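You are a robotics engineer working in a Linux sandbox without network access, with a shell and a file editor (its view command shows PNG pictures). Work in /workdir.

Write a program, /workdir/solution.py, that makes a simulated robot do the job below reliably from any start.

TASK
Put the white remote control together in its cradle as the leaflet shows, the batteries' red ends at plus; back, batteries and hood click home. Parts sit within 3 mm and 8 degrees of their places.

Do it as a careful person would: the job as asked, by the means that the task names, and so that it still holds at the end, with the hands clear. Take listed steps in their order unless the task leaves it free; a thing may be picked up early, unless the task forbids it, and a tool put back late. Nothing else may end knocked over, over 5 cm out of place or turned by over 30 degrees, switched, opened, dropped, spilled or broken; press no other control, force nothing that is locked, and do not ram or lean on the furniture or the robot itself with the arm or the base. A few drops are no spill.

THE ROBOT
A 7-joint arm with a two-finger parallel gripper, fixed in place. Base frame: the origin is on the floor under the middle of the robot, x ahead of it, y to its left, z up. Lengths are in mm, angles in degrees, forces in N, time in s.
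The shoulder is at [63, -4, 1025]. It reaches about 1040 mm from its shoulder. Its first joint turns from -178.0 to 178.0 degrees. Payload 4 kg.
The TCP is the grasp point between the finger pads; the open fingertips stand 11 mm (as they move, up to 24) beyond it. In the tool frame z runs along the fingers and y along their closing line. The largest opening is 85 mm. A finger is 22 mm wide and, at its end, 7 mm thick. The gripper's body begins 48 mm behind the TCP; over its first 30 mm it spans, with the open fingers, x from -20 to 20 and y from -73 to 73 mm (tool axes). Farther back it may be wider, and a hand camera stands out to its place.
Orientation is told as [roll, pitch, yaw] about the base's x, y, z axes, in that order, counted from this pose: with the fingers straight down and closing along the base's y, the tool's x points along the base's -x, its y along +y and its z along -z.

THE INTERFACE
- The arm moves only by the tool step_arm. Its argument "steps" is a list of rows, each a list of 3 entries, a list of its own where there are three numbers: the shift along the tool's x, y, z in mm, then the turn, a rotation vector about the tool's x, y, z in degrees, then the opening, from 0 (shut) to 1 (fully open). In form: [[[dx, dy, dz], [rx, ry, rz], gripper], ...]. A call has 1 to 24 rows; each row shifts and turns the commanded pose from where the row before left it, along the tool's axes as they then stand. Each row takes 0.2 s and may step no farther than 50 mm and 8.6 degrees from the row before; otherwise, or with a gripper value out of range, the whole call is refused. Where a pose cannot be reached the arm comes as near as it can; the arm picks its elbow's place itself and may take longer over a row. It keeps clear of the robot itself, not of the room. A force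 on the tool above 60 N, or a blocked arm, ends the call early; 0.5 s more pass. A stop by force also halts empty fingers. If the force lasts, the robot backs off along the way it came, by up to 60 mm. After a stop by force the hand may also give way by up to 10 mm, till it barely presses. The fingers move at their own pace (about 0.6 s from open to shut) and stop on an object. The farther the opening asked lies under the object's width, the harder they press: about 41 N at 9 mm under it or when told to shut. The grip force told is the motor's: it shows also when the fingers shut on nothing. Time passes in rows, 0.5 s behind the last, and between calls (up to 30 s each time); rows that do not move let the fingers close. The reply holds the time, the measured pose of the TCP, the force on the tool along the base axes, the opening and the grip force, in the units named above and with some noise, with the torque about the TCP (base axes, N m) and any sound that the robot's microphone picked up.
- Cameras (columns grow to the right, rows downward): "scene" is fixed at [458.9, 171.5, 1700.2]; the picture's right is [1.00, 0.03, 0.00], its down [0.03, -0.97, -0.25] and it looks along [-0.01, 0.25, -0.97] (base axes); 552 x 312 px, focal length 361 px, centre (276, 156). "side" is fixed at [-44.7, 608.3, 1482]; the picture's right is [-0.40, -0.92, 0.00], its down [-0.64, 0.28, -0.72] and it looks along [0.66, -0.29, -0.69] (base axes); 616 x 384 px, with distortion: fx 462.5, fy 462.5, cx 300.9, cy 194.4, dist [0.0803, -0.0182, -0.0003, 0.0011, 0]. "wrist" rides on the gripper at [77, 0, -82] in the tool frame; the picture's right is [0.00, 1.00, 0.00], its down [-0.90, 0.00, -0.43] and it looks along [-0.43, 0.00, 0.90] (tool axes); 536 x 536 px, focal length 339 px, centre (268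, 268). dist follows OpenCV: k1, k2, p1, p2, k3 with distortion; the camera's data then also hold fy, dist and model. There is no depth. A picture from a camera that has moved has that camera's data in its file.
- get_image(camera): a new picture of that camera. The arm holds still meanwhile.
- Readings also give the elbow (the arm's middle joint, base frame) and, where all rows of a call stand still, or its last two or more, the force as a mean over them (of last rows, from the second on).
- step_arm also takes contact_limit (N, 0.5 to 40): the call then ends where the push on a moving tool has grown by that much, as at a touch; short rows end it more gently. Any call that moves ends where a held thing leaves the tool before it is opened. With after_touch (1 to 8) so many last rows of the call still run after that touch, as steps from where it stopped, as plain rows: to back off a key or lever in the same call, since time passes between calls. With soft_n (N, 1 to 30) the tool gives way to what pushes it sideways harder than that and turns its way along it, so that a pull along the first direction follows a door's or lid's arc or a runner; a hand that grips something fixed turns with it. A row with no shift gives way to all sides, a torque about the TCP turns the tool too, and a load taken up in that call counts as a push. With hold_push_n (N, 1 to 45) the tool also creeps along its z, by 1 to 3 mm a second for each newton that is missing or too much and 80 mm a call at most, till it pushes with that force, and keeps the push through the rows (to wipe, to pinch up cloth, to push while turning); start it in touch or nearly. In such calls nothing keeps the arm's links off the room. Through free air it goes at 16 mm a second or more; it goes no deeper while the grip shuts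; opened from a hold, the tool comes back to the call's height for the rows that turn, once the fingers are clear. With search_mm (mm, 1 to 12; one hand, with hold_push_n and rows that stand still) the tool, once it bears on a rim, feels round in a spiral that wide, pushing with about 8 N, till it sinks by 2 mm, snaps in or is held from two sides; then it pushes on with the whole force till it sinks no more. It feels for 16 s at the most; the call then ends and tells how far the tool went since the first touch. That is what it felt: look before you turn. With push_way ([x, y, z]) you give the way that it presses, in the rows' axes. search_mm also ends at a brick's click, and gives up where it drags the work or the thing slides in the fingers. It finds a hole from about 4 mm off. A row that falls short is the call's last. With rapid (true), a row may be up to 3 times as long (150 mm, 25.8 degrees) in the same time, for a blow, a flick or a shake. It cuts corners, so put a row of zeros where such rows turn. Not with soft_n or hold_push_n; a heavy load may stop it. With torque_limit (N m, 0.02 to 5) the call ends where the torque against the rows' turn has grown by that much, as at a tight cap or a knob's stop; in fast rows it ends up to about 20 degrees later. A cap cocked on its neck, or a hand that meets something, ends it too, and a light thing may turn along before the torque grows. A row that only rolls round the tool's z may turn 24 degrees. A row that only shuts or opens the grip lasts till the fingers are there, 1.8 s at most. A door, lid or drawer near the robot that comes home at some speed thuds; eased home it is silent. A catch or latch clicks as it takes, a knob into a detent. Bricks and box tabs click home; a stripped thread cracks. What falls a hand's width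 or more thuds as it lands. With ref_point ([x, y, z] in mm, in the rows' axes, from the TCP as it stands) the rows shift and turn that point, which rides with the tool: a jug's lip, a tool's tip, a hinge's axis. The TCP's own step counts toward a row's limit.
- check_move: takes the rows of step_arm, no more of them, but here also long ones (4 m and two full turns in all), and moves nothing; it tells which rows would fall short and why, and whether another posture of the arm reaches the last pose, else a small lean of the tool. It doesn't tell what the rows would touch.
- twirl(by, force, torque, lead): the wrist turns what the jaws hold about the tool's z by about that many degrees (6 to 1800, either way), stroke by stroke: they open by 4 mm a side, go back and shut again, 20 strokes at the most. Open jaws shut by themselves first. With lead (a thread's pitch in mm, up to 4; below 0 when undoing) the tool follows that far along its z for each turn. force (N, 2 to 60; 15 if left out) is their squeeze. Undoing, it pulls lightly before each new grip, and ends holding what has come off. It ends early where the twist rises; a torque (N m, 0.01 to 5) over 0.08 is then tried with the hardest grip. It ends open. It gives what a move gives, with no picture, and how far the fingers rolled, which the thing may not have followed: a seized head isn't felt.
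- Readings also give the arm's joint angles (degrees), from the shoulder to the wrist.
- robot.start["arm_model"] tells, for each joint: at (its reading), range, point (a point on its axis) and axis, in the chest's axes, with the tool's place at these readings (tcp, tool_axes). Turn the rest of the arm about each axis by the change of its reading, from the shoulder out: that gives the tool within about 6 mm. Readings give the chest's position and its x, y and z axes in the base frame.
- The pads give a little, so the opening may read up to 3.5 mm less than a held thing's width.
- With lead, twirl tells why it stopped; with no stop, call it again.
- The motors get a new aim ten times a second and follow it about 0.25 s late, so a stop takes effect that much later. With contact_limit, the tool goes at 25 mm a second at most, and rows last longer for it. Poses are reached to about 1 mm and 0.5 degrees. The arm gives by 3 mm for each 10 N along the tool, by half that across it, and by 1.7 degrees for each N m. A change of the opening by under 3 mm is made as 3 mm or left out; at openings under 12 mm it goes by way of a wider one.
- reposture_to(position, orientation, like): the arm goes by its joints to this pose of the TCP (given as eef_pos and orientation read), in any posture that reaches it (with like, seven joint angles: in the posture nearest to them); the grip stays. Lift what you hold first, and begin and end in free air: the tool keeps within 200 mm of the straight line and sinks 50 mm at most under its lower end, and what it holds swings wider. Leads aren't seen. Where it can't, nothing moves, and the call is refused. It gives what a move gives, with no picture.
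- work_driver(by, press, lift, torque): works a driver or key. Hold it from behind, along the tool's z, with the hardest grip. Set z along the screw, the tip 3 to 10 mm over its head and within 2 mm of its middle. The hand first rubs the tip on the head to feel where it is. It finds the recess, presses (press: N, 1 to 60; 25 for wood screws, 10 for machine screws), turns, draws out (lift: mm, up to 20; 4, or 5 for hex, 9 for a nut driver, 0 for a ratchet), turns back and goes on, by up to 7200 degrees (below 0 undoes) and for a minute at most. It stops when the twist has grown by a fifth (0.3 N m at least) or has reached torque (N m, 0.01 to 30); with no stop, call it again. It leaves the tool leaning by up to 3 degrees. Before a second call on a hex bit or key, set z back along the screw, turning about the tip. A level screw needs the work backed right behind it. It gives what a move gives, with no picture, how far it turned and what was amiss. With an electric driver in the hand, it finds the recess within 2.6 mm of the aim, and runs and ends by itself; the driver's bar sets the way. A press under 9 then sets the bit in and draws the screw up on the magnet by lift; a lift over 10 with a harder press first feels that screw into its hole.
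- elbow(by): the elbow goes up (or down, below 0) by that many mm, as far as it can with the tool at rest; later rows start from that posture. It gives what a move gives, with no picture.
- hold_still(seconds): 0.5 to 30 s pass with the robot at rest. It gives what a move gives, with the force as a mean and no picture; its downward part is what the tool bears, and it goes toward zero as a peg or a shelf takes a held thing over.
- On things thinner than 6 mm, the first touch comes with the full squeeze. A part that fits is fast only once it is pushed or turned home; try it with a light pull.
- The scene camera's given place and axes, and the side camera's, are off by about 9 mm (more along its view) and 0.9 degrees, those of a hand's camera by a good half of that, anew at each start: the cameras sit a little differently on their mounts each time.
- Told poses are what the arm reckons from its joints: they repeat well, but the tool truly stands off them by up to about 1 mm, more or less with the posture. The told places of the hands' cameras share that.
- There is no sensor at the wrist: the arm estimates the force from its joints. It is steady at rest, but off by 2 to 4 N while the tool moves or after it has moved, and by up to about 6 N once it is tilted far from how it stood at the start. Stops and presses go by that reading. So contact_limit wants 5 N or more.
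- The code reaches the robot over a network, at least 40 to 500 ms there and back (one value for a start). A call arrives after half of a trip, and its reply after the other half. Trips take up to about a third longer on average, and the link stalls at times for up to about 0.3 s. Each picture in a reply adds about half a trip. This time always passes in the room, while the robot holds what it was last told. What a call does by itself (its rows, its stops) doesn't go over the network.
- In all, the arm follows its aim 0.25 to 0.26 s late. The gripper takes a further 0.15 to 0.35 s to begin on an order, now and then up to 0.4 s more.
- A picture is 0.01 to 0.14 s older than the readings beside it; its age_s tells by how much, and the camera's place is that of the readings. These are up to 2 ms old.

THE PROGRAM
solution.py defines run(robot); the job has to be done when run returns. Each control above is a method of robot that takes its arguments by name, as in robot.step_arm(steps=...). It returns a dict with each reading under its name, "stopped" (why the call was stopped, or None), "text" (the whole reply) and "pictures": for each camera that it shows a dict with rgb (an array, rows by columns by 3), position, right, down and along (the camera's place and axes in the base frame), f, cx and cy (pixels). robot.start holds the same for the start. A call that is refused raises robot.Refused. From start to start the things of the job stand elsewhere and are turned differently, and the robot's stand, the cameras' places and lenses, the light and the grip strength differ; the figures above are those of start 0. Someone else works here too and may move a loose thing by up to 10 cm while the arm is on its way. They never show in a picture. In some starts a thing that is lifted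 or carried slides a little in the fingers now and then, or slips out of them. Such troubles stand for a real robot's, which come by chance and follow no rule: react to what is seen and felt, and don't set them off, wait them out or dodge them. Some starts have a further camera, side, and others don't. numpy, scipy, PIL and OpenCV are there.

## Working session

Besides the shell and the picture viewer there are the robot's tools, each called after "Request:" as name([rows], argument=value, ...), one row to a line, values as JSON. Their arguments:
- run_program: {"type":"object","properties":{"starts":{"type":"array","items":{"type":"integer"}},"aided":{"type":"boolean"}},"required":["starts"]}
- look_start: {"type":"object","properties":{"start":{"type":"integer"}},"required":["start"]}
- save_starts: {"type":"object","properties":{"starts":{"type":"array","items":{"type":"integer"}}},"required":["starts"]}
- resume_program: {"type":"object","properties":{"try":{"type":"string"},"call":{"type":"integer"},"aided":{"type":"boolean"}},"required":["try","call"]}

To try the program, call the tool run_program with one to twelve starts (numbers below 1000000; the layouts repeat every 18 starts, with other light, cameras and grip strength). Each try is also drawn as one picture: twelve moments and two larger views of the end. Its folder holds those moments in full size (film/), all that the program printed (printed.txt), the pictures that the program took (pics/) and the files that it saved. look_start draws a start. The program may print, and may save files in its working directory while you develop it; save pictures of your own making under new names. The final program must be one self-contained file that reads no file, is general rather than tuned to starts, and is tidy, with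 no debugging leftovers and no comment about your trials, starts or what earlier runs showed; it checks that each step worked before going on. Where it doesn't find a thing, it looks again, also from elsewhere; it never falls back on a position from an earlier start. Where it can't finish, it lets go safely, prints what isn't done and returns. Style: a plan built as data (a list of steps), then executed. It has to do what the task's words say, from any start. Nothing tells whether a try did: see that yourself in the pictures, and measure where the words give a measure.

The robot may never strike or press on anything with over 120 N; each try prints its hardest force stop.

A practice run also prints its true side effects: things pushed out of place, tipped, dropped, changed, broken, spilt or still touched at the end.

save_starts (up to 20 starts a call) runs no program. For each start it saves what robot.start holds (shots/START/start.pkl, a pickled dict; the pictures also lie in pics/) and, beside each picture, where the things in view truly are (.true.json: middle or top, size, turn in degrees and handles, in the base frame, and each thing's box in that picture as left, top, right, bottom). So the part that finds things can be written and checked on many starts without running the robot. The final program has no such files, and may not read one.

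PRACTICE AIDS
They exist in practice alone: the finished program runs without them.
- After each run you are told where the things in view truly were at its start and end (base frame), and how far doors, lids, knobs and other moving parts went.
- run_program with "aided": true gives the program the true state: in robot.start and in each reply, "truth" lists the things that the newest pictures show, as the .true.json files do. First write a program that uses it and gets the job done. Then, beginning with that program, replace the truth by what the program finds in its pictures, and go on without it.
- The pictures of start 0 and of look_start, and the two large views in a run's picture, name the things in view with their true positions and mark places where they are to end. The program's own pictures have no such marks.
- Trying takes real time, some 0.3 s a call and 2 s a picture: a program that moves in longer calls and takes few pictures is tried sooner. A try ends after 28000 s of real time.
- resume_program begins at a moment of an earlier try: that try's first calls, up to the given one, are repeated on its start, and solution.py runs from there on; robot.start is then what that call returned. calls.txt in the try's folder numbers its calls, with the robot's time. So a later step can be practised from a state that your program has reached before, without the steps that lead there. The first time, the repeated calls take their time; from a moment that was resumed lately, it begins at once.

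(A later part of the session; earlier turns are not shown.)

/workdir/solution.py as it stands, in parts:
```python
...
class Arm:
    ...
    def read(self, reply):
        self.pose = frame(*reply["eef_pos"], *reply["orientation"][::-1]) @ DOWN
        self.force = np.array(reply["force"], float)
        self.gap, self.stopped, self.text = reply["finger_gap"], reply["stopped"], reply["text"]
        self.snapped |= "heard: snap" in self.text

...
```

```bash
cd /workdir && dev/build.sh dev/debug.py && wc -l solution.py && python -c "import ast;ast.parse(open('solution.py').read())" && cat dev/build.sh dev/sum.sh && cat src/e_job.py
```

```text
1276 solution.py
1276 solution.py
#!/bin/bash
# dev/build.sh            -> final program (note lines stripped)
# dev/build.sh extra...   -> program with dev hooks
cd /workdir
if [ $# -eq 0 ]; then cat src/a_head.py src/b_vision.py src/c_arm.py src/d_parts.py src/e_job.py | grep -v '^ *note(' > solution.py
else cat src/a_head.py src/b_vision.py src/c_arm.py src/d_parts.py src/e_job.py "$@" > solution.py; fi
python3 -c "import ast;ast.parse(open('solution.py').read())"; wc -l solution.py
#!/bin/bash
# summary of a run: dev/sum.sh 020
cd /workdir/runs
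for d in $(ls -d $1_start* | sort -V); do echo "--- $d $(tail -n1 $d/printed.txt | cut -c1-70)"; awk '/== /{p=$3} /TROUBLE|nudged|   !/ && !/heard: snap/{print "  ",p,substr($0,1,130)} /held/{s=$0; gsub(/.*held \[|\].*/,"",s); n=split(s,a," "); if (a[1]^2+a[3]^2>1||a[5]^2>2.3) print "  ",p,substr($0,1,100)}' $d/log.txt; done
# ---------------------------------------------------------------- the plan
# Places are in the site's frame: on the board's top under the middle of the shell,
# x towards the window end, y towards the leaflet.

FLOOR, RIM_HEIGHT = 13.6, 20.6
BOARD_MIDDLE = (0, -45, 10)
SURVEYS = [BOARD_MIDDLE, (200, -45, 10), (-200, -45, 10)]
PERCH = (93.3, 0, 24.6)     # where a window that has tipped over is stood up, on the cradle's end
CLEARING = (122, -44, 2.4)  # a free spot on the board
TIPPING = (-205, -45)       # a free spot where a rocker that lies on its back is turned over
FLANGE, BOSS_HEIGHT, BOSS_WIDTH = 2.4, 3.6, 25.6    # the rocker's disc and the key under it
BOARD_HEIGHT, BOARD_THICKNESS = 775.0, 35.0

# The board, the window's stand, the shell with its pins and the cradle: x from and to, y from and to, top.
FIXTURES = [(-250, 250, -175, 85, 0), (134, 146, -5, 15, 13), (-86, 86, -24, 24, FLOOR),
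            (-86, 86, -24.5, -21.5, RIM_HEIGHT), (-86, 86, 21.5, 24.5, RIM_HEIGHT),
            (-86.5, -83.5, -24, 24, RIM_HEIGHT), (79, 86.5, -24, 24, RIM_HEIGHT),
            (10, 14, -17, -13, 22), (10, 14, 13, 17, 22),
            (-95, -86, -32, 32, 18.6), (-95, -66, -32, -24, 18.6), (-95, -66, 24, 32, 18.6),
            (86, 95, -32, 32, 18.6), (66, 95, -32, -24, 18.6), (66, 95, 24, 32, 18.6), (-12, 12, 24, 32, 18.6)]


@dataclass
class Part:
    name: str
    shape: Shape
    length: float
    width: float
    rest: float             # its height on its stand
    depth: float            # how far below it the fingertips go
    squeeze: float          # how far under its width the fingers are told to shut
    hold: float = 0.0       # where along it they take it
    lean: float = 0.0       # the pitch with which they take it; it goes into its seat tilted back by as much
    leeway: float = 10.0    # held farther than this from there, it cannot be fitted
    symmetry: float = 360   # the turn after which it looks the same
    turns: float = 180      # the turn from one way of taking it to the next
    merit: float = 0.1      # the least with which it counts as seen
    rolls: bool = False     # it is round about its length
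    flat: bool = False      # it can be dragged into its seat
    fallen: object = None   # the part that it is when it has tipped over

    @property
    def forms(self):
        return [self, self.fallen] if self.fallen else [self]

    @property
    def ends(self):
        return np.array([(-self.length / 2, 0, 0), (self.length / 2, 0, 0)])

    @property
    def corners(self):
        return np.vstack([self.ends + [0, side * self.width / 2, 0] for side in (-1, 1)])


@dataclass
class Step:
    part: Part
    seat: tuple             # x, y, z, yaw
    carry: float            # its height on the way
    entry: float            # its height just before it can meet the seat
    tips: float = 0.0       # the fingertips stay above this until then
    ahead: float = 0.0      # it comes down that far ahead of its seat, to pass what stands up there
    inside: float = None    # lowered, it must get below this; without, it is let go at the entry
    press: str = None       # "held" in the fingers, or let go and with their "tips"
    fills: tuple = None     # the box that it adds to the fixtures


@dataclass
class Sighting:
    form: Part
    pose: np.ndarray
    quality: float          # the share of its edges that fit
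    merit: float            # that, times the likeness of its colours


@dataclass
class Grasp:
    cost: float
    tool: np.ndarray
    pose: np.ndarray        # the part's
    width: float
    depth: float
    usual: bool             # the part can be fitted from it


CELL = Part("battery", BATTERY, 44, 10.4, rest=11.2, depth=3.8, squeeze=6, turns=90, rolls=True)
PLAN = [
    Step(Part("rocker", ROCKER, 32, 32, rest=14.35, depth=3.5, squeeze=4, symmetry=0, turns=30, flat=True),
         seat=(-5, 0, 16, -90), carry=36, entry=21.5, inside=18.6, fills=(-21, 11, -16, 16, 16.3)),
    Step(Part("key mat", MAT, 60, 39, rest=14.4, depth=3.5, squeeze=4, leeway=25, turns=90, flat=True),
         seat=(47, 0, 16.3, 0), carry=36, entry=22, tips=21.2, fills=(17, 77, -20, 20, 16.3)),
    Step(Part("circuit board", CIRCUIT, 102, 39, rest=13.4, depth=3.9, squeeze=5, hold=30, lean=4, flat=True),
         seat=(25.7, 0, 17.8, 0), carry=36, entry=26, inside=24.5, fills=(-25, 77, -20, 20, 17.8)),
    Step(Part("window", WINDOW, 25.6, 2.4, rest=19.6, depth=3.8, squeeze=2.4, symmetry=180, turns=90, merit=0.5,
              fallen=Part("window", PANE, 25.6, 12, rest=8, depth=2.2, squeeze=4, symmetry=180, turns=90)),
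         seat=(82.3, 0, 25.7, -90), carry=44, entry=33.8, inside=28, fills=(81, 84, -13, 13, 25.7)),
    Step(Part("back", BACK, 172, 48, rest=20.1, depth=7, squeeze=9, hold=10, leeway=30),
         seat=(0, 0, 31.1, 0), carry=47, entry=38, ahead=0.8, inside=33.2, press="held",
         fills=(-33, 86, -24, 24, 31.1)),
    Step(CELL, seat=(-57.5, -7.1, 24, 0), carry=45, entry=31.5, press="tips", fills=(-80, -35, -12, -2, 29)),
    Step(CELL, seat=(-57.5, 7.1, 24, 0), carry=45, entry=31.5, tips=29.3, press="tips", fills=(-80, -35, 2, 12, 29)),
    Step(Part("hood", HOOD, 51.4, 48, rest=14.25, depth=5.7, squeeze=9, turns=90),
         seat=(-60.4, 0, 31.4, 0), carry=48, entry=38, inside=33.6, press="held"),
]

# Views of the shell: the spot looked at, the hand's yaw and pitch, and the camera's distance.
CALIBRATION_VIEWS = [((25, 0, FLOOR), -90, 10, 220), ((25, 0, FLOOR), -180, 0, 170),
                     ((-35, 0, FLOOR), -90, 0, 160), ((75, 0, FLOOR), -90, 0, 160),
                     ((25, 0, FLOOR), 0, 22, 160), ((25, 0, FLOOR), 0, -12, 175), ((25, 0, FLOOR), 0, 0, 150)]
LEANS = sorted(((pitch, roll) for pitch in span(40, 5) for roll in span(40, 5)), key=lambda lean: np.hypot(*lean))


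# ---------------------------------------------------------------- the job

def ways_to_take(part):
    """Tuples of cost, turn, hold, pitch, roll, width and whether it is a usual way; the cheapest first."""
    ways = []
    for turn in np.arange(0, 360, part.turns):
        across = bool(part.symmetry and turn % 180)
        length, width = (part.width, part.length) if across else (part.length, part.width)
        sense = round(np.cos(np.radians(turn)))
        for hold in span(max(length / 2 - 7, 7.5), 2.5):
            aside = abs(hold - sense * part.hold)
            usual = not across and aside <= part.leeway
            cost = 0.1 * aside + bool(turn) + 4 * (not usual)
            for lean in span(24, 2):
                leans = [(sense * part.lean + lean, 0)] + [(0, lean)] * (part.rolls and not across)
                ways += [(cost + 0.3 * abs(lean), turn, hold, pitch, roll, width, usual) for pitch, roll in leans]
    return sorted(ways)


def cheapest(grasps):
    if not any(grasps):
        raise Lost("the fingers cannot get at it")
    return min(filter(None, grasps), key=lambda grasp: grasp.cost)


def recognise(part, pictures, guess, places):
    """Looks for the part near the guess and the places; it counts as tilted only where that fits clearly better."""
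    spins, rocks = bool(part.symmetry), not part.rolls
    pose, quality = measure(part.shape, pictures, guess, (3, 3, 3, 4 * spins, 2, 2 * rocks))
    for tilt in (0, 15, 45):
        step, rise, lean, margin = (4, 7, 10, 0.07) if tilt else (0, 3, 2, 0)
        turns = spread(0, 0, 0, span(8 * spins, 4), span(tilt, 15), span(tilt * rocks, 15))
        for _, fit in search(part.shape, pictures, places, turns, (2, 2, 2, 2 * spins, step, step * rocks), 1):
            for _ in range(2):
                fit, share = measure(part.shape, pictures, fit, (3, 3, rise, 4 * spins, lean, lean * rocks))
            if share > quality + margin:
                pose, quality = fit, share
        if quality > 0.9:
            break
    return Sighting(part, pose, quality, quality * likeness(part.shape.patches, pictures, pose[None])[0])


class Job:
    def __init__(self, robot):
        self.robot, self.arm = robot, Arm(robot)
        self.mounts = [inv(self.arm.pose) @ camera_pose(robot.start["pictures"]["wrist"])]
        self.correction = np.eye(4)
        self.site = None
        self.stands = {}        # where each kind of part lay at first
        self.grasp = None       # the held part's pose in the tool frame
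        self.width = 0.0        # its size between the fingers
        self.tried = []         # the grasps that failed on the step's part
        self.done = []

    # ------------------------------------------------------------ looking

    @property
    def mount(self):
        """The wrist camera's pose on the tool, as told."""
        first = self.mounts[0]
        return first @ frame(*np.median([numbers(inv(first) @ mount) for mount in self.mounts], axis=0))

    def picture(self):
        self.arm.stay(2)
        data = self.robot.get_image(camera="wrist")["pictures"]["wrist"]
        self.mounts.append(inv(self.arm.pose) @ camera_pose(data))
        tool = camera_pose(data) @ inv(self.mount)
        return Picture(data, self.correction, [apply(tool, box) for box in hand_boxes(self.arm.gap)])

    def look(self, spot, yaw, pitch=0, distance=140):
        """A picture of a spot on the site, with the hand open and leaning as far as its reach asks."""
        for more, roll in LEANS:
            tool = self.site @ frame(*spot, yaw, pitch + more, roll) @ DOWN
            camera = tool @ self.mount
            tool[:3, 3] -= apply(camera, [0, -0.15 * distance, distance]) - tool[:3, 3]
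            if self.arm.reaches(tool) and tool[2, 3] > self.site[2, 3] + 60:
                self.arm.opening = OPEN
                with suppress(OutOfReach):
                    self.arm.travel(tool, self.site[2, 3] + 70)
                    return self.picture()
        raise OutOfReach("a view is out of reach")

    def survey(self, spot):
        return self.look(spot, -90, 15, 350)

    def on_site(self, pose):
        return numbers(inv(self.site) @ pose)

    def height(self, pose):
        return pose[2, 3] - self.site[2, 3]

    def seat(self, step):
        return self.site @ frame(*step.seat)

    # ------------------------------------------------------------ getting to know the site

    def wide_pictures(self):
        """Pictures of the table: from the fixed cameras, then from the hand, held high here and there."""
        for camera in sorted(set(self.robot.start["pictures"]) - {"wrist"}):
            yield Picture(self.robot.get_image(camera=camera)["pictures"][camera])
        for turn in (0, 40, 80, 0, -40, -80):
            tool = frame(yaw=turn) @ frame(480, 0, BOARD_HEIGHT + 380, -30) @ DOWN
            self.arm.travel(tool, tool[2, 3])
            yield self.picture()

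    def find_site(self):
        for picture in self.wide_pictures():
            boards = search(BOARD, [picture], spread(span(900, 16) + 200, span(900, 16), BOARD_HEIGHT),
                            spread(0, 0, 0, np.arange(0, 180, 6)), (12, 12, 25, 4))
            for _, board in boards[:2]:
                facing = board[:2, 1] @ board[:2, 3] > 0
                self.site = board @ frame(yaw=0 if facing else 180) @ frame(y=-BOARD_MIDDLE[1])
                overview = self.survey(BOARD_MIDDLE)
                shells = search(SHELL, [overview], self.site @ spread(span(120, 4), span(120, 4), FLOOR),
                                spread(0, 0, 0, np.arange(0, 360, 5)), (3, 3, 12, 3), 4)
                for _, shell in shells:
                    shell, quality = measure(SHELL, [overview], shell, (4, 4, 15, 2, 0.1, 0.1))
                    if quality > 0.7:
                        self.site = frame(*numbers(shell)[:4]) @ frame(z=-FLOOR)
                        return
        raise Trouble("the shell in its cradle was not found")

    def calibrate(self):
        """Works out the shell's pose and how the wrist camera truly sits, from several views and a touch."""
        shell, matches = self.site @ frame(z=FLOOR), []
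        for view in CALIBRATION_VIEWS:
            picture = self.look(*view)
            places = shell @ spread(span(21, 3), span(21, 3), span(8, 8))
            for _, pose in search(SHELL, [picture], places, [np.eye(4)], (2, 2, 5, 1), 1):
                pose, quality = measure(SHELL, [picture], pose, (3, 3, 6, 1.5, 1, 1))
                if quality > 0.7:
                    matches.append(match_edges(SHELL, picture, inv(picture.camera) @ pose, 2))
        if len(matches) < 5:
            raise Trouble("the shell was not seen well enough")
        for touched in (False, True):
            values = np.zeros(12 + len(SHELL.edges) + 3 * len(matches))
            shell = self.site @ frame(z=FLOOR)
            for _ in range(2):
                values, miss = adjust(matches, shell, (20, 20, 0.15 if touched else 20, 2, 0, 0),
                                      (10, 10, 15, 1, 1, 1), values)
            self.site = shell @ frame(*values[:6]) @ frame(z=-FLOOR)
            note("cal", len(matches), numbers(self.site)[:4], values[6:12], np.mean(np.abs(miss) < 0.8), np.abs(values[15:]).max())
            if np.mean(np.abs(miss) < 0.8) < 0.85:
                raise Trouble("the views of the shell disagree")
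            if not touched:
                floor = min(self.touch((x, 0), FLOOR + 4, 9) for x in (-50, -45))
                self.site = raised(self.site, floor - FLOOR)
                self.arm.move(raised(self.arm.aim, 50))
        self.correction = self.correction @ frame(*values[6:12])

    def get_bearings(self):
        for chances in (2, 1, 0):
            try:
                self.find_site()
                return self.calibrate()
            except Trouble as trouble:
                if not chances:
                    raise
                print(f"{trouble}; looking again")

    def follow_shell(self):
        """Keeps the site with the shell, which has some play in its cradle; looks for it if it has been moved."""
        closed = [step for step in self.done if step.part.shape is BACK]
        shape, height = (BACK, closed[0].seat[2]) if closed else (RIM, RIM_HEIGHT)
< truncated lines 291-370 >
...pend(seen)
        if not fair:
            raise Lost("it was not found")
        return max(fair, key=lambda seen: seen.quality)

    # ------------------------------------------------------------ taking and holding

    def clearance(self, points):
        """How far the points stay above the fixtures and the fitted parts."""
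        x, y, z = apply(inv(self.site), points).T
        x0, x1, y0, y1, top = np.array(FIXTURES + [step.fills for step in self.done]).T[..., None]
        return np.where((x0 < x) & (x < x1) & (y0 < y) & (y < y1), z - top, z + BOARD_THICKNESS).min()

    def rate(self, cost, tool, pose, width, depth, usual):
        """The grasp, lifted as far as the fingers need room; it costs more for that, and the more
        its fingers come down where they have failed before. None if it is no good."""
        points = apply(tool, swept(width))
        short = max(0.0, 0.25 - self.clearance(np.vstack([points, apply(tool, BODY)])))
        cost += short + 8 * max(0.0, short - max(0.0, depth - 4))
        for other in self.tried[1:]:
            x, y, _ = np.abs(apply(inv(other.tool), points)).T
            cost += 5 * np.mean((x < 13) & (other.width / 2 < y) & (y < other.width / 2 + 12))
        if depth - short > 1 and self.arm.reaches(raised(tool, 22)):
            return Grasp(cost, raised(tool, short), pose, width, depth - short, usual)
        return None

    def choose_grasp(self, part, pose):
        """The best way to take the part that is within reach and leaves the fingers room, or None."""
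        best = None
        for cost, turn, hold, pitch, roll, width, usual in ways_to_take(part):
            if best and cost >= best.cost:
                break
            turned = pose @ frame(yaw=turn, roll=roll)
            tips = turned @ frame(hold, 0, 5 * abs(np.sin(np.radians(pitch))) - part.depth, 0, pitch) @ DOWN
            held = turned @ frame(yaw=-(turn % part.symmetry)) if part.symmetry else turned
            grasp = self.rate(cost, tips @ frame(z=-tip_length(width)), held, width, part.depth, usual)
            if grasp and (not best or grasp.cost < best.cost):
                best = grasp
        return best

    def pinch(self, pose, hold, width, depth):
        """A grasp with a corner of the fingers, which lean far enough to turn the part upright, or None."""
        tool = pose @ frame(hold, 0, -depth, 0, -35) @ DOWN @ frame(-11, 0, -tip_length(width))
        return self.rate(10 * tool[2, 2], tool, pose, width, depth, True)

    def take(self, part, grasp, carry):
        """Shuts the fingers on the part, again if they ride up on it, and lifts it to that height."""
        arm, tool = self.arm, grasp.tool
        note("take", numbers(inv(grasp.pose) @ tool @ frame(z=tip_length(grasp.width)) @ DOWN), grasp.cost, grasp.depth, grasp.usual)
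        self.tried.append(grasp)
        arm.opening = grasp.width + 7
        arm.travel(raised(tool, grasp.depth + 8), self.site[2, 3] + 65)
        if arm.lower(grasp.depth + 6):
            raise Trouble("the fingers met something on their way down")
        for chances in (2, 1, 0):
            arm.land(tool, [(0, 0, 20)], 0.22)
            arm.grip(grasp.width - part.squeeze)
            x, y, rise, _, pitch, _ = numbers(inv(grasp.tool @ DOWN) @ arm.pose @ DOWN)
            note("grip", numbers(inv(grasp.tool @ DOWN) @ arm.pose @ DOWN), arm.gap)
            if abs(arm.gap - grasp.width) > 1.5 or max(abs(y), rise) > 1.8:
                raise Trouble("the fingers did not close on it")
            if rise < max(0.5, grasp.depth - 3) or not chances:
                break
            arm.grip(grasp.width + 7)
            tool = raised(grasp.tool, -0.4 * rise)
        self.grasp = inv(grasp.tool @ DOWN @ frame(x, 0, rise, 0, pitch) @ DOWN) @ grasp.pose
        self.width, arm.snapped = grasp.width, False
        lowest = apply(grasp.pose, part.ends)[:, 2].min() - self.site[2, 3]
        arm.move(raised(arm.aim, max(carry - lowest, 12)), stride=12)
        self.check_grasp(part)
        self.tried.clear()

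    def check_grasp(self, part):
        """Measures how the part lies in the fingers; gives how far it has moved there."""
        picture = self.picture()
        if abs(self.arm.gap - self.width) > 1.5:
            raise Slipped("the part slipped out of the fingers")
        if self.width != part.width or part.width < 5:
            return 0
        tool = picture.told @ inv(self.mount)
        slack = (2, 0.2, 0.5, 0.3 * bool(part.symmetry), 1.0, 0.2 * (not part.rolls))
        fits = [measure(part.shape, [picture], tool @ self.grasp @ frame(x), slack) for x in (0, -4, 4)]
        pose, quality = max(fits, key=lambda fit: fit[1] - 0.01 * norm((inv(tool @ self.grasp) @ fit[0])[:3, 3]))
        change = inv(tool @ self.grasp) @ pose
        note("held", numbers(change), *[f"q{f[1]:.2f}" for f in fits])
        if quality > 0.5:
            self.grasp = self.grasp @ change
        return norm(apply(change, part.ends) - part.ends, axis=1).max()

    # ------------------------------------------------------------ fitting

    def tool_over(self, step, height, shift=(0, 0)):
        """The tool's pose that has the held part at this height over its seat."""
        x, y, _, yaw = step.seat
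        over = self.site @ frame(x + step.ahead, y, height, yaw)
        tool = over @ frame(*shift, pitch=-step.part.lean) @ inv(self.grasp)
        return raised(tool, max(0, step.tips + self.site[2, 3] - lowest_tip(tool, step.part.width)))

    def line_up(self, step, shift):
        """Brings the part over its seat, again if it has moved in the fingers."""
        for _ in range(4):
            self.arm.land(self.tool_over(step, step.entry, shift), apply(self.grasp, 0.6 * step.part.ends), 0.22)
            if self.check_grasp(step.part) < 0.5:
                return

    def insert(self, step):
        """Lowers the held part into its seat; where it catches, it is tried a little to the side."""
        arm, part = self.arm, step.part
        arm.move(self.tool_over(step, step.carry), stride=20)
        self.check_grasp(part)
        for shift in ((0, 0), (0, -0.6), (0, 0.6), (0.8, 0), (-0.8, 0), (0, -1.2), (0, 1.2)):
            self.line_up(step, shift)
            note("over", numbers(inv(self.site @ frame(*step.seat)) @ arm.pose @ self.grasp))
            if step.inside is None:
                return
            arm.lower(self.height(arm.pose @ self.grasp) - step.seat[2] + 4)
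            note("down", True, numbers(inv(self.site @ frame(*step.seat)) @ arm.pose @ self.grasp))
            if self.height(arm.pose @ self.grasp) < step.inside:
                return
            arm.move(raised(arm.aim, step.entry - self.height(arm.pose @ self.grasp)), stride=5)
        raise Blocked("it does not go into its seat")

    def let_go(self, least=13.5):
        self.grasp = None
        self.arm.grip(max(1.1 * self.arm.gap + 4, least))
        self.arm.move(raised(self.arm.aim, 30), stride=12)

    def put_down(self, pose, opening=13.5):
        tool = pose @ inv(self.grasp)
        self.arm.travel(raised(tool, 20), tool[2, 3] + 30, stride=20)
        self.arm.land(raised(tool, 7), [self.grasp[:3, 3]], 0.3)
        self.arm.lower(10)
        self.let_go(opening)

    # ------------------------------------------------------------ moves; each gives where the part should be after it

    def stand_up(self, step, seen):
        """Pinches the ends of a window that lies flat with a corner of the leaning fingers and turns
        it upright onto the perch. Where there is no room for that, it is moved to the clearing first."""
        pane = seen.form
        pose = frame(*numbers(seen.pose)[:4]) if seen.pose[2, 2] > 0.99 else seen.pose
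        pose = raised(pose, np.clip(step.part.width - self.clearance([pose[:3, 3]]), 0, 1.5))
        grasps = [self.choose_grasp(pane, pose)]
        grasps += [self.pinch(pose @ frame(yaw=turn), -3.3, pane.length, pane.depth) for turn in (90, -90)]
        grasp = cheapest(grasps)
        self.take(pane, grasp, step.carry)
        if grasp is grasps[0]:
            self.put_down(self.site @ frame(*CLEARING, step.seat[3]))
            return self.site @ frame(*CLEARING, step.seat[3])
        self.put_down(self.site @ frame(*PERCH, pitch=90))
        return self.site @ frame(*PERCH, step.seat[3]) @ frame(z=pane.width / 2)

    def turn_over(self, step, pose):
        """Pinches the boss of a rocker that lies on its back, tips it past upright and lets it topple."""
        top = frame(*raised(pose, FLANGE - self.clearance([pose[:3, 3]]) + BOSS_HEIGHT)[:3, 3])
        grasps = [self.pinch(top @ frame(yaw=turn), 0, BOSS_WIDTH, BOSS_HEIGHT - 0.4) for turn in range(0, 360, 30)]
        self.take(step.part, cheapest(grasps), step.carry)
        self.put_down(self.site @ frame(*TIPPING, 22, -90, 97), step.part.width + 8)
        return self.site @ frame(*TIPPING, FLANGE + BOSS_HEIGHT) @ frame(y=-12, yaw=step.seat[3])

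    def nudge(self, step, pose):
        """Drags a part that rests on top of its seat into it, under the shut fingertips."""
        arm = self.arm
        x, y, z, yaw = self.on_site(pose)[:4]
        self.touch((x, y), z + 7, 11)
        start = raised(arm.aim, -2)
        turn = (step.seat[3] - yaw + 180) % 360 - 180
        shift = self.site[:3, :2] @ np.subtract(step.seat[:2], (x, y))
        goal = frame(*shift * (1 + 0.8 / max(norm(shift), 4))) @ start @ frame(yaw=-turn)
        rounds = [frame(*offset) @ goal for offset in circle(0, 0, 1.2, count=8)]
        arm.move(start, goal, *rounds, goal, stride=0.6, pressing=True)
        note("nudged", arm.force, numbers(inv(self.site) @ arm.pose @ DOWN))
        arm.move(raised(arm.aim, 30))
        return self.seat(step)

    def centre(self, step, pose):
        """Shuts the fingers just over the rim, which pushes a part that caught on it to the middle."""
        arm, width = self.arm, step.part.width
        arm.opening = width + 14
        along = self.on_site(pose)[0]
        tool = self.site @ frame(along, 0, RIM_HEIGHT + 0.4 + tip_length(width), step.seat[3]) @ DOWN
        arm.travel(raised(tool, 10), self.site[2, 3] + 70)
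        if not arm.lower(9):
            arm.land(tool, [(0, 0, 20)], 0.3)
            arm.grip(width + 0.5)
            arm.grip(width + 6)
        arm.move(raised(arm.aim, 30))
        return self.site @ frame(along, 0, RIM_HEIGHT, step.seat[3])

    def transfer(self, step, grasp):
        """Takes the part to its seat or, if it cannot be fitted from this grasp, to its stand."""
        self.take(step.part, grasp, step.carry)
        if not grasp.usual:
            self.put_down(self.stands[step.part.name])
            return self.stands[step.part.name]
        self.insert(step)
        if step.press == "held":
            self.arm.push()
            note("snap", self.arm.snapped, numbers(inv(self.site @ frame(*step.seat)) @ self.arm.pose @ self.grasp))
        self.let_go()
        return self.seat(step)

    def press_home(self, step, pose):
        """Presses on the part with the shut fingertips."""
        x, y, z = self.on_site(pose)[:3]
        self.touch((x + step.part.hold, y), z + 9, 12)
        note("touch", self.height(self.arm.pose) - tip_length(0))
        self.arm.push()
        note("snap", self.arm.snapped, self.height(self.arm.pose) - tip_length(0))
        self.arm.move(raised(self.arm.aim, 30))
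        return self.seat(step)

    # ------------------------------------------------------------ one step of the plan

    def advance(self, step, seen, moves):
        """Makes the move that the part, lying like this, needs next. Gives where it should be then,
        or None if it sits already."""
        if seen.form is not step.part:
            return self.stand_up(step, seen)
        part, pose = step.part, seen.pose
        if part.shape is ROCKER and max(self.height(pose), self.clearance([pose[:3, 3]])) < FLANGE + 2:
            return self.turn_over(step, pose)
        misfit = apply(inv(self.seat(step)) @ pose, part.corners) - part.corners
        aside, above = np.abs(misfit[:, :2]).max(), misfit[:, 2].max()
        unclicked = step.press and not self.arm.snapped
        if aside < 2.5 and above < 2.5 and (not unclicked or moves.count("press") > 2):
            if unclicked:
                print(f"{part.name}: it sits and has been pressed, but no click was heard")
            return None
        if step.press and aside < 2.5 and above < (8 if step.press == "tips" else 3):
            moves.append("press")
            return self.press_home(step, pose)
        grasp = self.choose_grasp(part, pose)
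        x, y, _, yaw = self.on_site(pose)[:4]
        in_shell = abs(x) < 84 and abs(y) < 16 and abs(yaw - step.seat[3]) < 25
        if part.flat and in_shell and (not grasp or moves[-2:] != ["nudge"] * 2 and (aside < 8 or grasp.depth < 3)):
            moves.append("nudge")
            on_rim = part.symmetry and step.seat[2] + above > RIM_HEIGHT + 1.5 and np.abs(misfit[:, 1]).max() > 2
            return self.centre(step, pose) if on_rim else self.nudge(step, pose)
        moves.append("transfer")
        return self.transfer(step, cheapest([grasp]))

    def fit(self, step):
        """Looks at the part and does what is still to be done with it, until it sits."""
        self.tried, self.arm.snapped = [], False
        expected, moves, blocked = None, [], 0
        self.follow_shell()
        for _ in range(20):
            try:
                seen = self.locate(step, expected)
                self.stands.setdefault(step.part.name, seen.pose)
                expected = self.advance(step, seen, moves)
                if expected is None:
                    return
            except Lost:
                raise
            except Trouble as trouble:
                print(f"{step.part.name}: {trouble}; looking again")
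                note("TROUBLE", trouble)
                if isinstance(trouble, Slipped):
                    self.grasp = None
                self.withdraw(self.stands.get(step.part.name))
                expected, blocked = None, blocked + isinstance(trouble, Blocked)
                if blocked == 3:
                    break
        raise Lost("it does not sit in its place")

    def withdraw(self, stand=None):
        """Puts what the fingers hold back on its stand, opens them and lifts them clear."""
        if self.grasp is not None and stand is not None:
            with suppress(Trouble):
                return self.put_down(stand)
        with suppress(Trouble):
            self.let_go()


def run(robot):
    job = Job(robot)
    try:
        job.get_bearings()
        for step in PLAN:
            note("==", step.part.name)
            job.fit(step)
            job.done.append(step)
        print("The remote control is put together.")
    except Trouble as trouble:
        print(f"Stopped: {trouble}. Not done:", ", ".join(step.part.name for step in PLAN[len(job.done):]))
    job.withdraw()
```

Request:
run_program(starts=[2002,3004,3019,3021,3030,3023,2011,2012,2013,2014,2015,2016], aided=false)

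```text
start 2002: the program ran to its end; ended at 622 s after 559 calls; force stops 0; side effects: none; picture: runs/040_start2002/film.png
truly, at the start (base frame, mm): round blue rocker middle [191.0, 460.0, 785.0], turned -45.0 degrees; black key mat middle [251.0, 400.0, 785.0], turned -45.0 degrees; green circuit board middle [286.0, 520.0, 789.0], turned -45.0 degrees; red window middle [516.0, 290.0, 788.0], turned -45.0 degrees; back shell middle [431.0, 226.0, 787.0], turned -45.0 degrees; yellow battery middle [544.0, 226.0, 785.0], turned -45.0 degrees; yellow battery middle [580.0, 262.0, 785.0], turned -45.0 degrees; white battery hood middle [318.0, 332.0, 784.0], turned -45.0 degrees; front shell middle [414.0, 385.0, 791.0], turned -45.0 degrees; thick cradle board middle [382.0, 354.0, 766.0], turned -45.0 degrees
truly, at the end (base frame, mm): round blue rocker middle [410.0, 389.0, 787.0], turned -46.0 degrees; black key mat middle [448.0, 352.0, 787.0], turned -45.0 degrees; green circuit board middle [433.0, 367.0, 794.0], turned -45.0 degrees; red window middle [472.0, 327.0, 794.0], turned -45.0 degrees; back shell middle [414.0, 385.0, 798.0], turned -45.0 degrees; yellow battery middle [378.0, 431.0, 798.0], turned -46.0 degrees; yellow battery middle [368.0, 421.0, 798.0], turned -46.0 degrees; white battery hood middle [371.0, 428.0, 801.0], turned -45.0 degrees; front shell middle [414.0, 385.0, 791.0], turned -45.0 degrees; thick cradle board middle [382.0, 354.0, 766.0], turned -45.0 degrees; remote leaflet middle [584.0, 543.0, 873.0], turned -46.0 degrees; blue bottle cap middle [691.0, 675.0, 898.0], turned -135.0 degrees
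truly, parts that move: wipe pack lid turns from 0 (shut) to 150 (open) degrees: -0 at the start, -0 to -0 on the way, -0 at the end
The remote control is put together.

start 3004: the program ran to its end; ended at 497 s after 506 calls; force stops 0; side effects: none; picture: runs/040_start3004/film.png
truly, at the start (base frame, mm): round blue rocker middle [262.0, 601.0, 785.0], turned -45.0 degrees; black key mat middle [322.0, 541.0, 785.0], turned -45.0 degrees; green circuit board middle [357.0, 661.0, 789.0], turned -45.0 degrees; red window middle [587.0, 431.0, 788.0], turned -45.0 degrees; back shell middle [502.0, 368.0, 787.0], turned -45.0 degrees; yellow battery middle [615.0, 368.0, 785.0], turned -45.0 degrees; yellow battery middle [650.0, 403.0, 785.0], turned -45.0 degrees; white battery hood middle [389.0, 474.0, 784.0], turned -45.0 degrees
truly, at the end (base frame, mm): round blue rocker middle [480.0, 530.0, 787.0], turned -45.0 degrees; black key mat middle [517.0, 493.0, 787.0], turned -45.0 degrees; green circuit board middle [502.0, 509.0, 794.0], turned -45.0 degrees; red window middle [542.0, 469.0, 794.0], turned -45.0 degrees; back shell middle [484.0, 527.0, 798.0], turned -45.0 degrees; yellow battery middle [448.0, 572.0, 798.0], turned -45.0 degrees; yellow battery middle [438.0, 563.0, 798.0], turned -44.0 degrees; white battery hood middle [441.0, 570.0, 801.0], turned -45.0 degrees; front shell middle [484.0, 527.0, 791.0], turned -45.0 degrees; thick cradle board middle [452.0, 495.0, 766.0], turned -45.0 degrees; remote leaflet middle [624.0, 693.0, 873.0], turned -47.0 degrees; steel cup middle [831.0, 757.0, 766.0], turned -131.0 degrees
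truly, parts that move: wipe pack lid turns from 0 (shut) to 150 (open) degrees: -0 at the start, -0 to -0 on the way, -0 at the end
The remote control is put together.

start 3019: the program ran to its end; ended at 582 s after 560 calls; force stops 0; side effects: none; picture: runs/040_start3019/film.png
truly, at the start (base frame, mm): round blue rocker middle [191.0, 672.0, 785.0], turned -45.0 degrees; black key mat middle [251.0, 612.0, 785.0], turned -45.0 degrees; green circuit board middle [286.0, 732.0, 789.0], turned -45.0 degrees; red window middle [516.0, 502.0, 788.0], turned -45.0 degrees; back shell middle [431.0, 438.0, 787.0], turned -45.0 degrees; yellow battery middle [544.0, 439.0, 785.0], turned -45.0 degrees; yellow battery middle [580.0, 474.0, 785.0], turned -45.0 degrees; white battery hood middle [318.0, 545.0, 784.0], turned -45.0 degrees
truly, at the end (base frame, mm): round blue rocker middle [409.0, 602.0, 787.0], turned -55.0 degrees; black key mat middle [446.0, 565.0, 787.0], turned -45.0 degrees; green circuit board middle [431.0, 580.0, 794.0], turned -45.0 degrees; red window middle [472.0, 539.0, 794.0], turned -45.0 degrees; back shell middle [413.0, 598.0, 798.0], turned -45.0 degrees; yellow battery middle [378.0, 643.0, 798.0], turned -46.0 degrees; yellow battery middle [368.0, 633.0, 798.0], turned -45.0 degrees; white battery hood middle [371.0, 640.0, 801.0], turned -45.0 degrees; front shell middle [413.0, 598.0, 791.0], turned -45.0 degrees; thick cradle board middle [382.0, 566.0, 766.0], turned -45.0 degrees; remote leaflet middle [575.0, 750.0, 873.0], turned -49.0 degrees
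truly, parts that move: wipe pack lid turns from 0 (shut) to 150 (open) degrees: -0 at the start, -0 to -0 on the way, -0 at the end
back: the part slipped out of the fingers; looking again
The remote control is put together.

start 3021: the program ran to its end; ended at 625 s after 543 calls; force stops 0; side effects: none; picture: runs/040_start3021/film.png
truly, at the start (base frame, mm): round blue rocker middle [155.0, 566.0, 785.0], turned -45.0 degrees; black key mat middle [216.0, 506.0, 785.0], turned -45.0 degrees; green circuit board middle [251.0, 626.0, 789.0], turned -45.0 degrees; red window middle [481.0, 396.0, 788.0], turned -45.0 degrees; back shell middle [396.0, 332.0, 787.0], turned -45.0 degrees; yellow battery middle [509.0, 332.0, 785.0], turned -45.0 degrees; yellow battery middle [544.0, 368.0, 785.0], turned -45.0 degrees; white battery hood middle [283.0, 438.0, 784.0], turned -45.0 degrees
truly, at the end (base frame, mm): round blue rocker middle [374.0, 496.0, 787.0], turned -45.0 degrees; black key mat middle [411.0, 459.0, 787.0], turned -45.0 degrees; green circuit board middle [396.0, 474.0, 794.0], turned -45.0 degrees; red window middle [437.0, 433.0, 794.0], turned -44.0 degrees; back shell middle [378.0, 492.0, 798.0], turned -45.0 degrees; yellow battery middle [333.0, 527.0, 798.0], turned -45.0 degrees; yellow battery middle [342.0, 537.0, 798.0], turned -45.0 degrees; white battery hood middle [336.0, 534.0, 801.0], turned -45.0 degrees; front shell middle [378.0, 492.0, 791.0], turned -45.0 degrees; thick cradle board middle [346.0, 460.0, 766.0], turned -45.0 degrees; remote leaflet middle [519.0, 646.0, 873.0], turned -46.0 degrees; blue bottle cap middle [655.0, 781.0, 898.0], turned -135.0 degrees; frosted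 bottle middle [655.0, 781.0, 821.0], turned -135.0 degrees
truly, parts that move: wipe pack lid turns from 0 (shut) to 150 (open) degrees: -0 at the start, -0 to -0 on the way, -0 at the end
back: the part slipped out of the fingers; looking again
The remote control is put together.

start 3030: the program ran to its end; ended at 780 s after 654 calls; force stops 0; side effects: none; picture: runs/040_start3030/film.png
truly, at the start (base frame, mm): round blue rocker middle [120.0, 601.0, 785.0], turned -45.0 degrees; black key mat middle [180.0, 541.0, 785.0], turned -45.0 degrees; green circuit board middle [216.0, 661.0, 789.0], turned -45.0 degrees; red window middle [445.0, 431.0, 788.0], turned -45.0 degrees; back shell middle [361.0, 368.0, 787.0], turned -45.0 degrees; yellow battery middle [474.0, 368.0, 785.0], turned -45.0 degrees; yellow battery middle [509.0, 403.0, 785.0], turned -45.0 degrees; white battery hood middle [247.0, 474.0, 784.0], turned -45.0 degrees
truly, at the end (base frame, mm): round blue rocker middle [339.0, 531.0, 787.0], turned -43.0 degrees; black key mat middle [376.0, 494.0, 787.0], turned -45.0 degrees; green circuit board middle [361.0, 509.0, 794.0], turned -45.0 degrees; red window middle [401.0, 468.0, 794.0], turned -45.0 degrees; back shell middle [343.0, 527.0, 798.0], turned -45.0 degrees; yellow battery middle [307.0, 572.0, 798.0], turned -45.0 degrees; yellow battery middle [297.0, 562.0, 798.0], turned -45.0 degrees; white battery hood middle [300.0, 569.0, 801.0], turned -45.0 degrees; front shell middle [343.0, 527.0, 791.0], turned -45.0 degrees; thick cradle board middle [311.0, 495.0, 766.0], turned -45.0 degrees; remote leaflet middle [473.0, 693.0, 873.0], turned -43.0 degrees; blue bottle cap middle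 [620.0, 817.0, 898.0], turned -135.0 degrees; frosted bottle middle [620.0, 817.0, 821.0], turned -135.0 degrees
truly, parts that move: wipe pack lid turns from 0 (shut) to 150 (open) degrees: -0 at the start, -0 to -0 on the way, -0 at the end
The remote control is put together.

start 3023: the program ran to its end; ended at 504 s after 521 calls; force stops 0; side effects: none; picture: runs/040_start3023/film.png
truly, at the start (base frame, mm): round blue rocker middle [120.0, 530.0, 785.0], turned -45.0 degrees; black key mat middle [180.0, 470.0, 785.0], turned -45.0 degrees; green circuit board middle [216.0, 590.0, 789.0], turned -45.0 degrees; red window middle [445.0, 361.0, 788.0], turned -45.0 degrees; back shell middle [361.0, 297.0, 787.0], turned -45.0 degrees; yellow battery middle [474.0, 297.0, 785.0], turned -45.0 degrees; yellow battery middle [509.0, 332.0, 785.0], turned -45.0 degrees; white battery hood middle [247.0, 403.0, 784.0], turned -45.0 degrees
truly, at the end (base frame, mm): round blue rocker middle [339.0, 460.0, 787.0], turned -46.0 degrees; black key mat middle [375.0, 423.0, 787.0], turned -45.0 degrees; green circuit board middle [360.0, 438.0, 794.0], turned -45.0 degrees; red window middle [401.0, 398.0, 794.0], turned -45.0 degrees; back shell middle [342.0, 456.0, 798.0], turned -45.0 degrees; yellow battery middle [297.0, 492.0, 798.0], turned -45.0 degrees; yellow battery middle [306.0, 502.0, 798.0], turned -45.0 degrees; white battery hood middle [300.0, 499.0, 801.0], turned -45.0 degrees; front shell middle [342.0, 456.0, 791.0], turned -45.0 degrees; thick cradle board middle [311.0, 424.0, 766.0], turned -45.0 degrees; remote leaflet middle [496.0, 611.0, 873.0], turned -48.0 degrees; blue bottle cap middle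 [620.0, 746.0, 898.0], turned -135.0 degrees; frosted bottle middle [620.0, 746.0, 821.0], turned -135.0 degrees
truly, parts that move: wipe pack lid turns from 0 (shut) to 150 (open) degrees: -0 at the start, -0 to -0 on the way, -0 at the end
The remote control is put together.

start 2011: the program ran to its end; ended at 549 s after 545 calls; force stops 0; side effects: none; picture: runs/040_start2011/film.png
truly, at the start (base frame, mm): round blue rocker middle [191.0, 672.0, 785.0], turned -45.0 degrees; black key mat middle [251.0, 612.0, 785.0], turned -45.0 degrees; green circuit board middle [286.0, 732.0, 789.0], turned -45.0 degrees; red window middle [516.0, 502.0, 788.0], turned -45.0 degrees; back shell middle [431.0, 438.0, 787.0], turned -45.0 degrees; yellow battery middle [544.0, 439.0, 785.0], turned -45.0 degrees; yellow battery middle [580.0, 474.0, 785.0], turned -45.0 degrees; white battery hood middle [318.0, 545.0, 784.0], turned -45.0 degrees; thick cradle board middle [382.0, 566.0, 766.0], turned -45.0 degrees; front shell middle [414.0, 598.0, 791.0], turned -45.0 degrees
truly, at the end (base frame, mm): round blue rocker middle [410.0, 601.0, 787.0], turned -57.0 degrees; black key mat middle [447.0, 565.0, 787.0], turned -45.0 degrees; green circuit board middle [432.0, 580.0, 794.0], turned -45.0 degrees; red window middle [472.0, 539.0, 794.0], turned -45.0 degrees; back shell middle [413.0, 598.0, 798.0], turned -45.0 degrees; yellow battery middle [368.0, 634.0, 798.0], turned -45.0 degrees; yellow battery middle [377.0, 643.0, 798.0], turned -45.0 degrees; white battery hood middle [371.0, 641.0, 801.0], turned -45.0 degrees; front shell middle [413.0, 598.0, 791.0], turned -45.0 degrees; thick cradle board middle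 [382.0, 566.0, 766.0], turned -45.0 degrees; remote leaflet middle [575.0, 750.0, 873.0], turned -49.0 degrees; blue bottle cap middle [690.0, 887.0, 898.0], turned -135.0 degrees; frosted bottle middle [690.0, 887.0, 821.0], turned -135.0 degrees
truly, parts that move: wipe pack lid turns from 0 (shut) to 150 (open) degrees: -0 at the start, -0 to -0 on the way, -0 at the end
rocker: the part slipped out of the fingers; looking again
The remote control is put together.

start 2012: the program ran to its end; ended at 591 s after 548 calls; force stops 0; side effects: none; picture: runs/040_start2012/film.png
truly, at the start (base frame, mm): round blue rocker middle [297.0, 566.0, 785.0], turned -45.0 degrees; black key mat middle [357.0, 506.0, 785.0], turned -45.0 degrees; green circuit board middle [392.0, 626.0, 789.0], turned -45.0 degrees; red window middle [622.0, 396.0, 788.0], turned -45.0 degrees; back shell middle [537.0, 332.0, 787.0], turned -45.0 degrees; yellow battery middle [650.0, 332.0, 785.0], turned -45.0 degrees; yellow battery middle [686.0, 368.0, 785.0], turned -45.0 degrees; white battery hood middle [424.0, 438.0, 784.0], turned -45.0 degrees; thick cradle board middle [488.0, 460.0, 766.0], turned -45.0 degrees; front shell middle [520.0, 492.0, 791.0], turned -45.0 degrees
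truly, at the end (base frame, mm): round blue rocker middle [516.0, 494.0, 787.0], turned -45.0 degrees; black key mat middle [552.0, 459.0, 787.0], turned -45.0 degrees; green circuit board middle [537.0, 473.0, 794.0], turned -45.0 degrees; red window middle [578.0, 433.0, 794.0], turned -45.0 degrees; back shell middle [519.0, 491.0, 798.0], turned -45.0 degrees; yellow battery middle [483.0, 537.0, 798.0], turned -45.0 degrees; yellow battery middle [474.0, 527.0, 798.0], turned -45.0 degrees; white battery hood middle [476.0, 534.0, 801.0], turned -45.0 degrees; front shell middle [519.0, 491.0, 791.0], turned -45.0 degrees; thick cradle board middle [488.0, 460.0, 766.0], turned -45.0 degrees; remote leaflet middle [687.0, 639.0, 873.0], turned -44.0 degrees
truly, parts that move: wipe pack lid turns from 0 (shut) to 150 (open) degrees: -0 at the start, -0 to -0 on the way, -0 at the end
The remote control is put together.

start 2013: the program ran to its end; ended at 752 s after 611 calls; force stops 0; side effects: none; picture: runs/040_start2013/film.png
truly, at the start (base frame, mm): round blue rocker middle [155.0, 566.0, 785.0], turned -45.0 degrees; black key mat middle [216.0, 506.0, 785.0], turned -45.0 degrees; green circuit board middle [251.0, 626.0, 789.0], turned -45.0 degrees; red window middle [481.0, 396.0, 788.0], turned -45.0 degrees; back shell middle [396.0, 332.0, 787.0], turned -45.0 degrees; yellow battery middle [509.0, 332.0, 785.0], turned -45.0 degrees; yellow battery middle [544.0, 368.0, 785.0], turned -45.0 degrees; white battery hood middle [283.0, 438.0, 784.0], turned -45.0 degrees
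truly, at the end (base frame, mm): round blue rocker middle [374.0, 495.0, 787.0], turned -53.0 degrees; black key mat middle [410.0, 458.0, 787.0], turned -45.0 degrees; green circuit board middle [395.0, 474.0, 794.0], turned -45.0 degrees; red window middle [436.0, 433.0, 794.0], turned 135.0 degrees; back shell middle [378.0, 492.0, 798.0], turned -45.0 degrees; yellow battery middle [342.0, 537.0, 798.0], turned -45.0 degrees; yellow battery middle [332.0, 527.0, 798.0], turned -45.0 degrees; white battery hood middle [335.0, 534.0, 801.0], turned -45.0 degrees; front shell middle [378.0, 492.0, 791.0], turned -45.0 degrees; thick cradle board middle [346.0, 460.0, 766.0], turned -45.0 degrees; remote leaflet middle [519.0, 646.0, 873.0], turned -46.0 degrees; blue bottle cap middle [655.0, 781.0, 898.0], turned -135.0 degrees; frosted bottle middle [655.0, 781.0, 821.0], turned -135.0 degrees
truly, parts that move: wipe pack lid turns from 0 (shut) to 150 (open) degrees: -0 at the start, -0 to -0 on the way, -0 at the end
rocker: the part slipped out of the fingers; looking again
window: the fingers did not close on it; looking again
back: the part slipped out of the fingers; looking again
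The remote control is put together.

start 2014: the program ran to its end; ended at 592 s after 537 calls; force stops 0; side effects: none; picture: runs/040_start2014/film.png
truly, at the start (base frame, mm): round blue rocker middle [262.0, 601.0, 785.0], turned -45.0 degrees; black key mat middle [322.0, 541.0, 785.0], turned -45.0 degrees; green circuit board middle [357.0, 661.0, 789.0], turned -45.0 degrees; red window middle [587.0, 431.0, 788.0], turned -45.0 degrees; back shell middle [502.0, 368.0, 787.0], turned -45.0 degrees; yellow battery middle [615.0, 368.0, 785.0], turned -45.0 degrees; yellow battery middle [651.0, 403.0, 785.0], turned -45.0 degrees; white battery hood middle [389.0, 474.0, 784.0], turned -45.0 degrees; thick cradle board middle [453.0, 495.0, 766.0], turned -45.0 degrees; front shell middle [484.0, 527.0, 791.0], turned -45.0 degrees
truly, at the end (base frame, mm): round blue rocker middle [481.0, 530.0, 787.0], turned -45.0 degrees; black key mat middle [517.0, 493.0, 787.0], turned -45.0 degrees; green circuit board middle [502.0, 510.0, 794.0], turned -45.0 degrees; red window middle [542.0, 469.0, 794.0], turned -45.0 degrees; back shell middle [484.0, 527.0, 798.0], turned -45.0 degrees; yellow battery middle [448.0, 572.0, 798.0], turned -45.0 degrees; yellow battery middle [439.0, 563.0, 798.0], turned -45.0 degrees; white battery hood middle [441.0, 570.0, 801.0], turned -45.0 degrees; front shell middle [484.0, 527.0, 791.0], turned -45.0 degrees; thick cradle board middle [453.0, 495.0, 766.0], turned -45.0 degrees; remote leaflet middle [625.0, 693.0, 873.0], turned -47.0 degrees
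truly, parts that move: wipe pack lid turns from 0 (shut) to 150 (open) degrees: -0 at the start, -0 to -0 on the way, -0 at the end
The remote control is put together.

start 2015: the program ran to its end; ended at 542 s after 532 calls; force stops 0; side effects: none; picture: runs/040_start2015/film.png
truly, at the start (base frame, mm): round blue rocker middle [120.0, 530.0, 785.0], turned -45.0 degrees; black key mat middle [180.0, 470.0, 785.0], turned -45.0 degrees; green circuit board middle [216.0, 590.0, 789.0], turned -45.0 degrees; red window middle [445.0, 361.0, 788.0], turned -45.0 degrees; back shell middle [361.0, 297.0, 787.0], turned -45.0 degrees; yellow battery middle [474.0, 297.0, 785.0], turned -45.0 degrees; yellow battery middle [509.0, 332.0, 785.0], turned -45.0 degrees; white battery hood middle [247.0, 403.0, 784.0], turned -45.0 degrees; front shell middle [343.0, 456.0, 791.0], turned -45.0 degrees; thick cradle board middle [311.0, 424.0, 766.0], turned -45.0 degrees
truly, at the end (base frame, mm): round blue rocker middle [338.0, 460.0, 787.0], turned -39.0 degrees; black key mat middle [376.0, 423.0, 787.0], turned -45.0 degrees; green circuit board middle [361.0, 437.0, 794.0], turned -45.0 degrees; red window middle [402.0, 397.0, 794.0], turned -45.0 degrees; back shell middle [343.0, 456.0, 798.0], turned -45.0 degrees; yellow battery middle [307.0, 501.0, 798.0], turned -45.0 degrees; yellow battery middle [297.0, 491.0, 798.0], turned -45.0 degrees; white battery hood middle [300.0, 498.0, 801.0], turned -45.0 degrees; front shell middle [343.0, 456.0, 791.0], turned -45.0 degrees; thick cradle board middle [311.0, 424.0, 766.0], turned -45.0 degrees; remote leaflet middle [496.0, 611.0, 873.0], turned -48.0 degrees
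truly, parts that move: wipe pack lid turns from 0 (shut) to 150 (open) degrees: -0 at the start, -0 to -0 on the way, -0 at the end
The remote control is put together.

start 2016: the program ran to its end; ended at 1130 s after 824 calls; force stops 0; side effects: none; picture: runs/040_start2016/film.png
truly, at the start (base frame, mm): round blue rocker middle [332.0, 530.0, 785.0], turned -45.0 degrees; black key mat middle [392.0, 470.0, 785.0], turned -45.0 degrees; green circuit board middle [428.0, 590.0, 789.0], turned -45.0 degrees; red window middle [658.0, 361.0, 788.0], turned -45.0 degrees; back shell middle [573.0, 297.0, 787.0], turned -45.0 degrees; yellow battery middle [686.0, 297.0, 785.0], turned -45.0 degrees; yellow battery middle [721.0, 332.0, 785.0], turned -45.0 degrees; white battery hood middle [460.0, 403.0, 784.0], turned -45.0 degrees; thick cradle board middle [523.0, 424.0, 766.0], turned -45.0 degrees; front shell middle [555.0, 456.0, 791.0], turned -45.0 degrees
truly, at the end (base frame, mm): round blue rocker middle [551.0, 459.0, 787.0], turned -44.0 degrees; black key mat middle [588.0, 423.0, 787.0], turned -45.0 degrees; green circuit board middle [573.0, 437.0, 793.0], turned -46.0 degrees; red window middle [658.0, 361.0, 788.0], turned -45.0 degrees; back shell middle [573.0, 297.0, 787.0], turned -45.0 degrees; yellow battery middle [686.0, 297.0, 785.0], turned -45.0 degrees; yellow battery middle [721.0, 332.0, 785.0], turned -45.0 degrees; white battery hood middle [460.0, 403.0, 784.0], turned -45.0 degrees; front shell middle [555.0, 456.0, 791.0], turned -45.0 degrees; thick cradle board middle [523.0, 424.0, 766.0], turned -45.0 degrees; remote leaflet middle [701.0, 623.0, 873.0], turned -43.0 degrees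; blue bottle cap middle [832.0, 746.0, 898.0], turned -135.0 degrees; steel cup middle [918.0, 646.0, 766.0], turned -138.0 degrees
truly, parts that move: wipe pack lid turns from 0 (shut) to 150 (open) degrees: -0 at the start, -0 to -0 on the way, -0 at the end
circuit board: the fingers did not close on it; looking again
circuit board: the fingers met something on their way down; looking again
circuit board: the fingers met something on their way down; looking again
circuit board: the fingers met something on their way down; looking again
circuit board: the part slipped out of the fingers; looking again
circuit board: the part slipped out of the fingers; looking again
circuit board: the part slipped out of the fingers; looking again
circuit board: the part slipped out of the fingers; looking again
Stopped: it does not sit in its place. Not done: circuit board, window, back, battery, battery, hood
```

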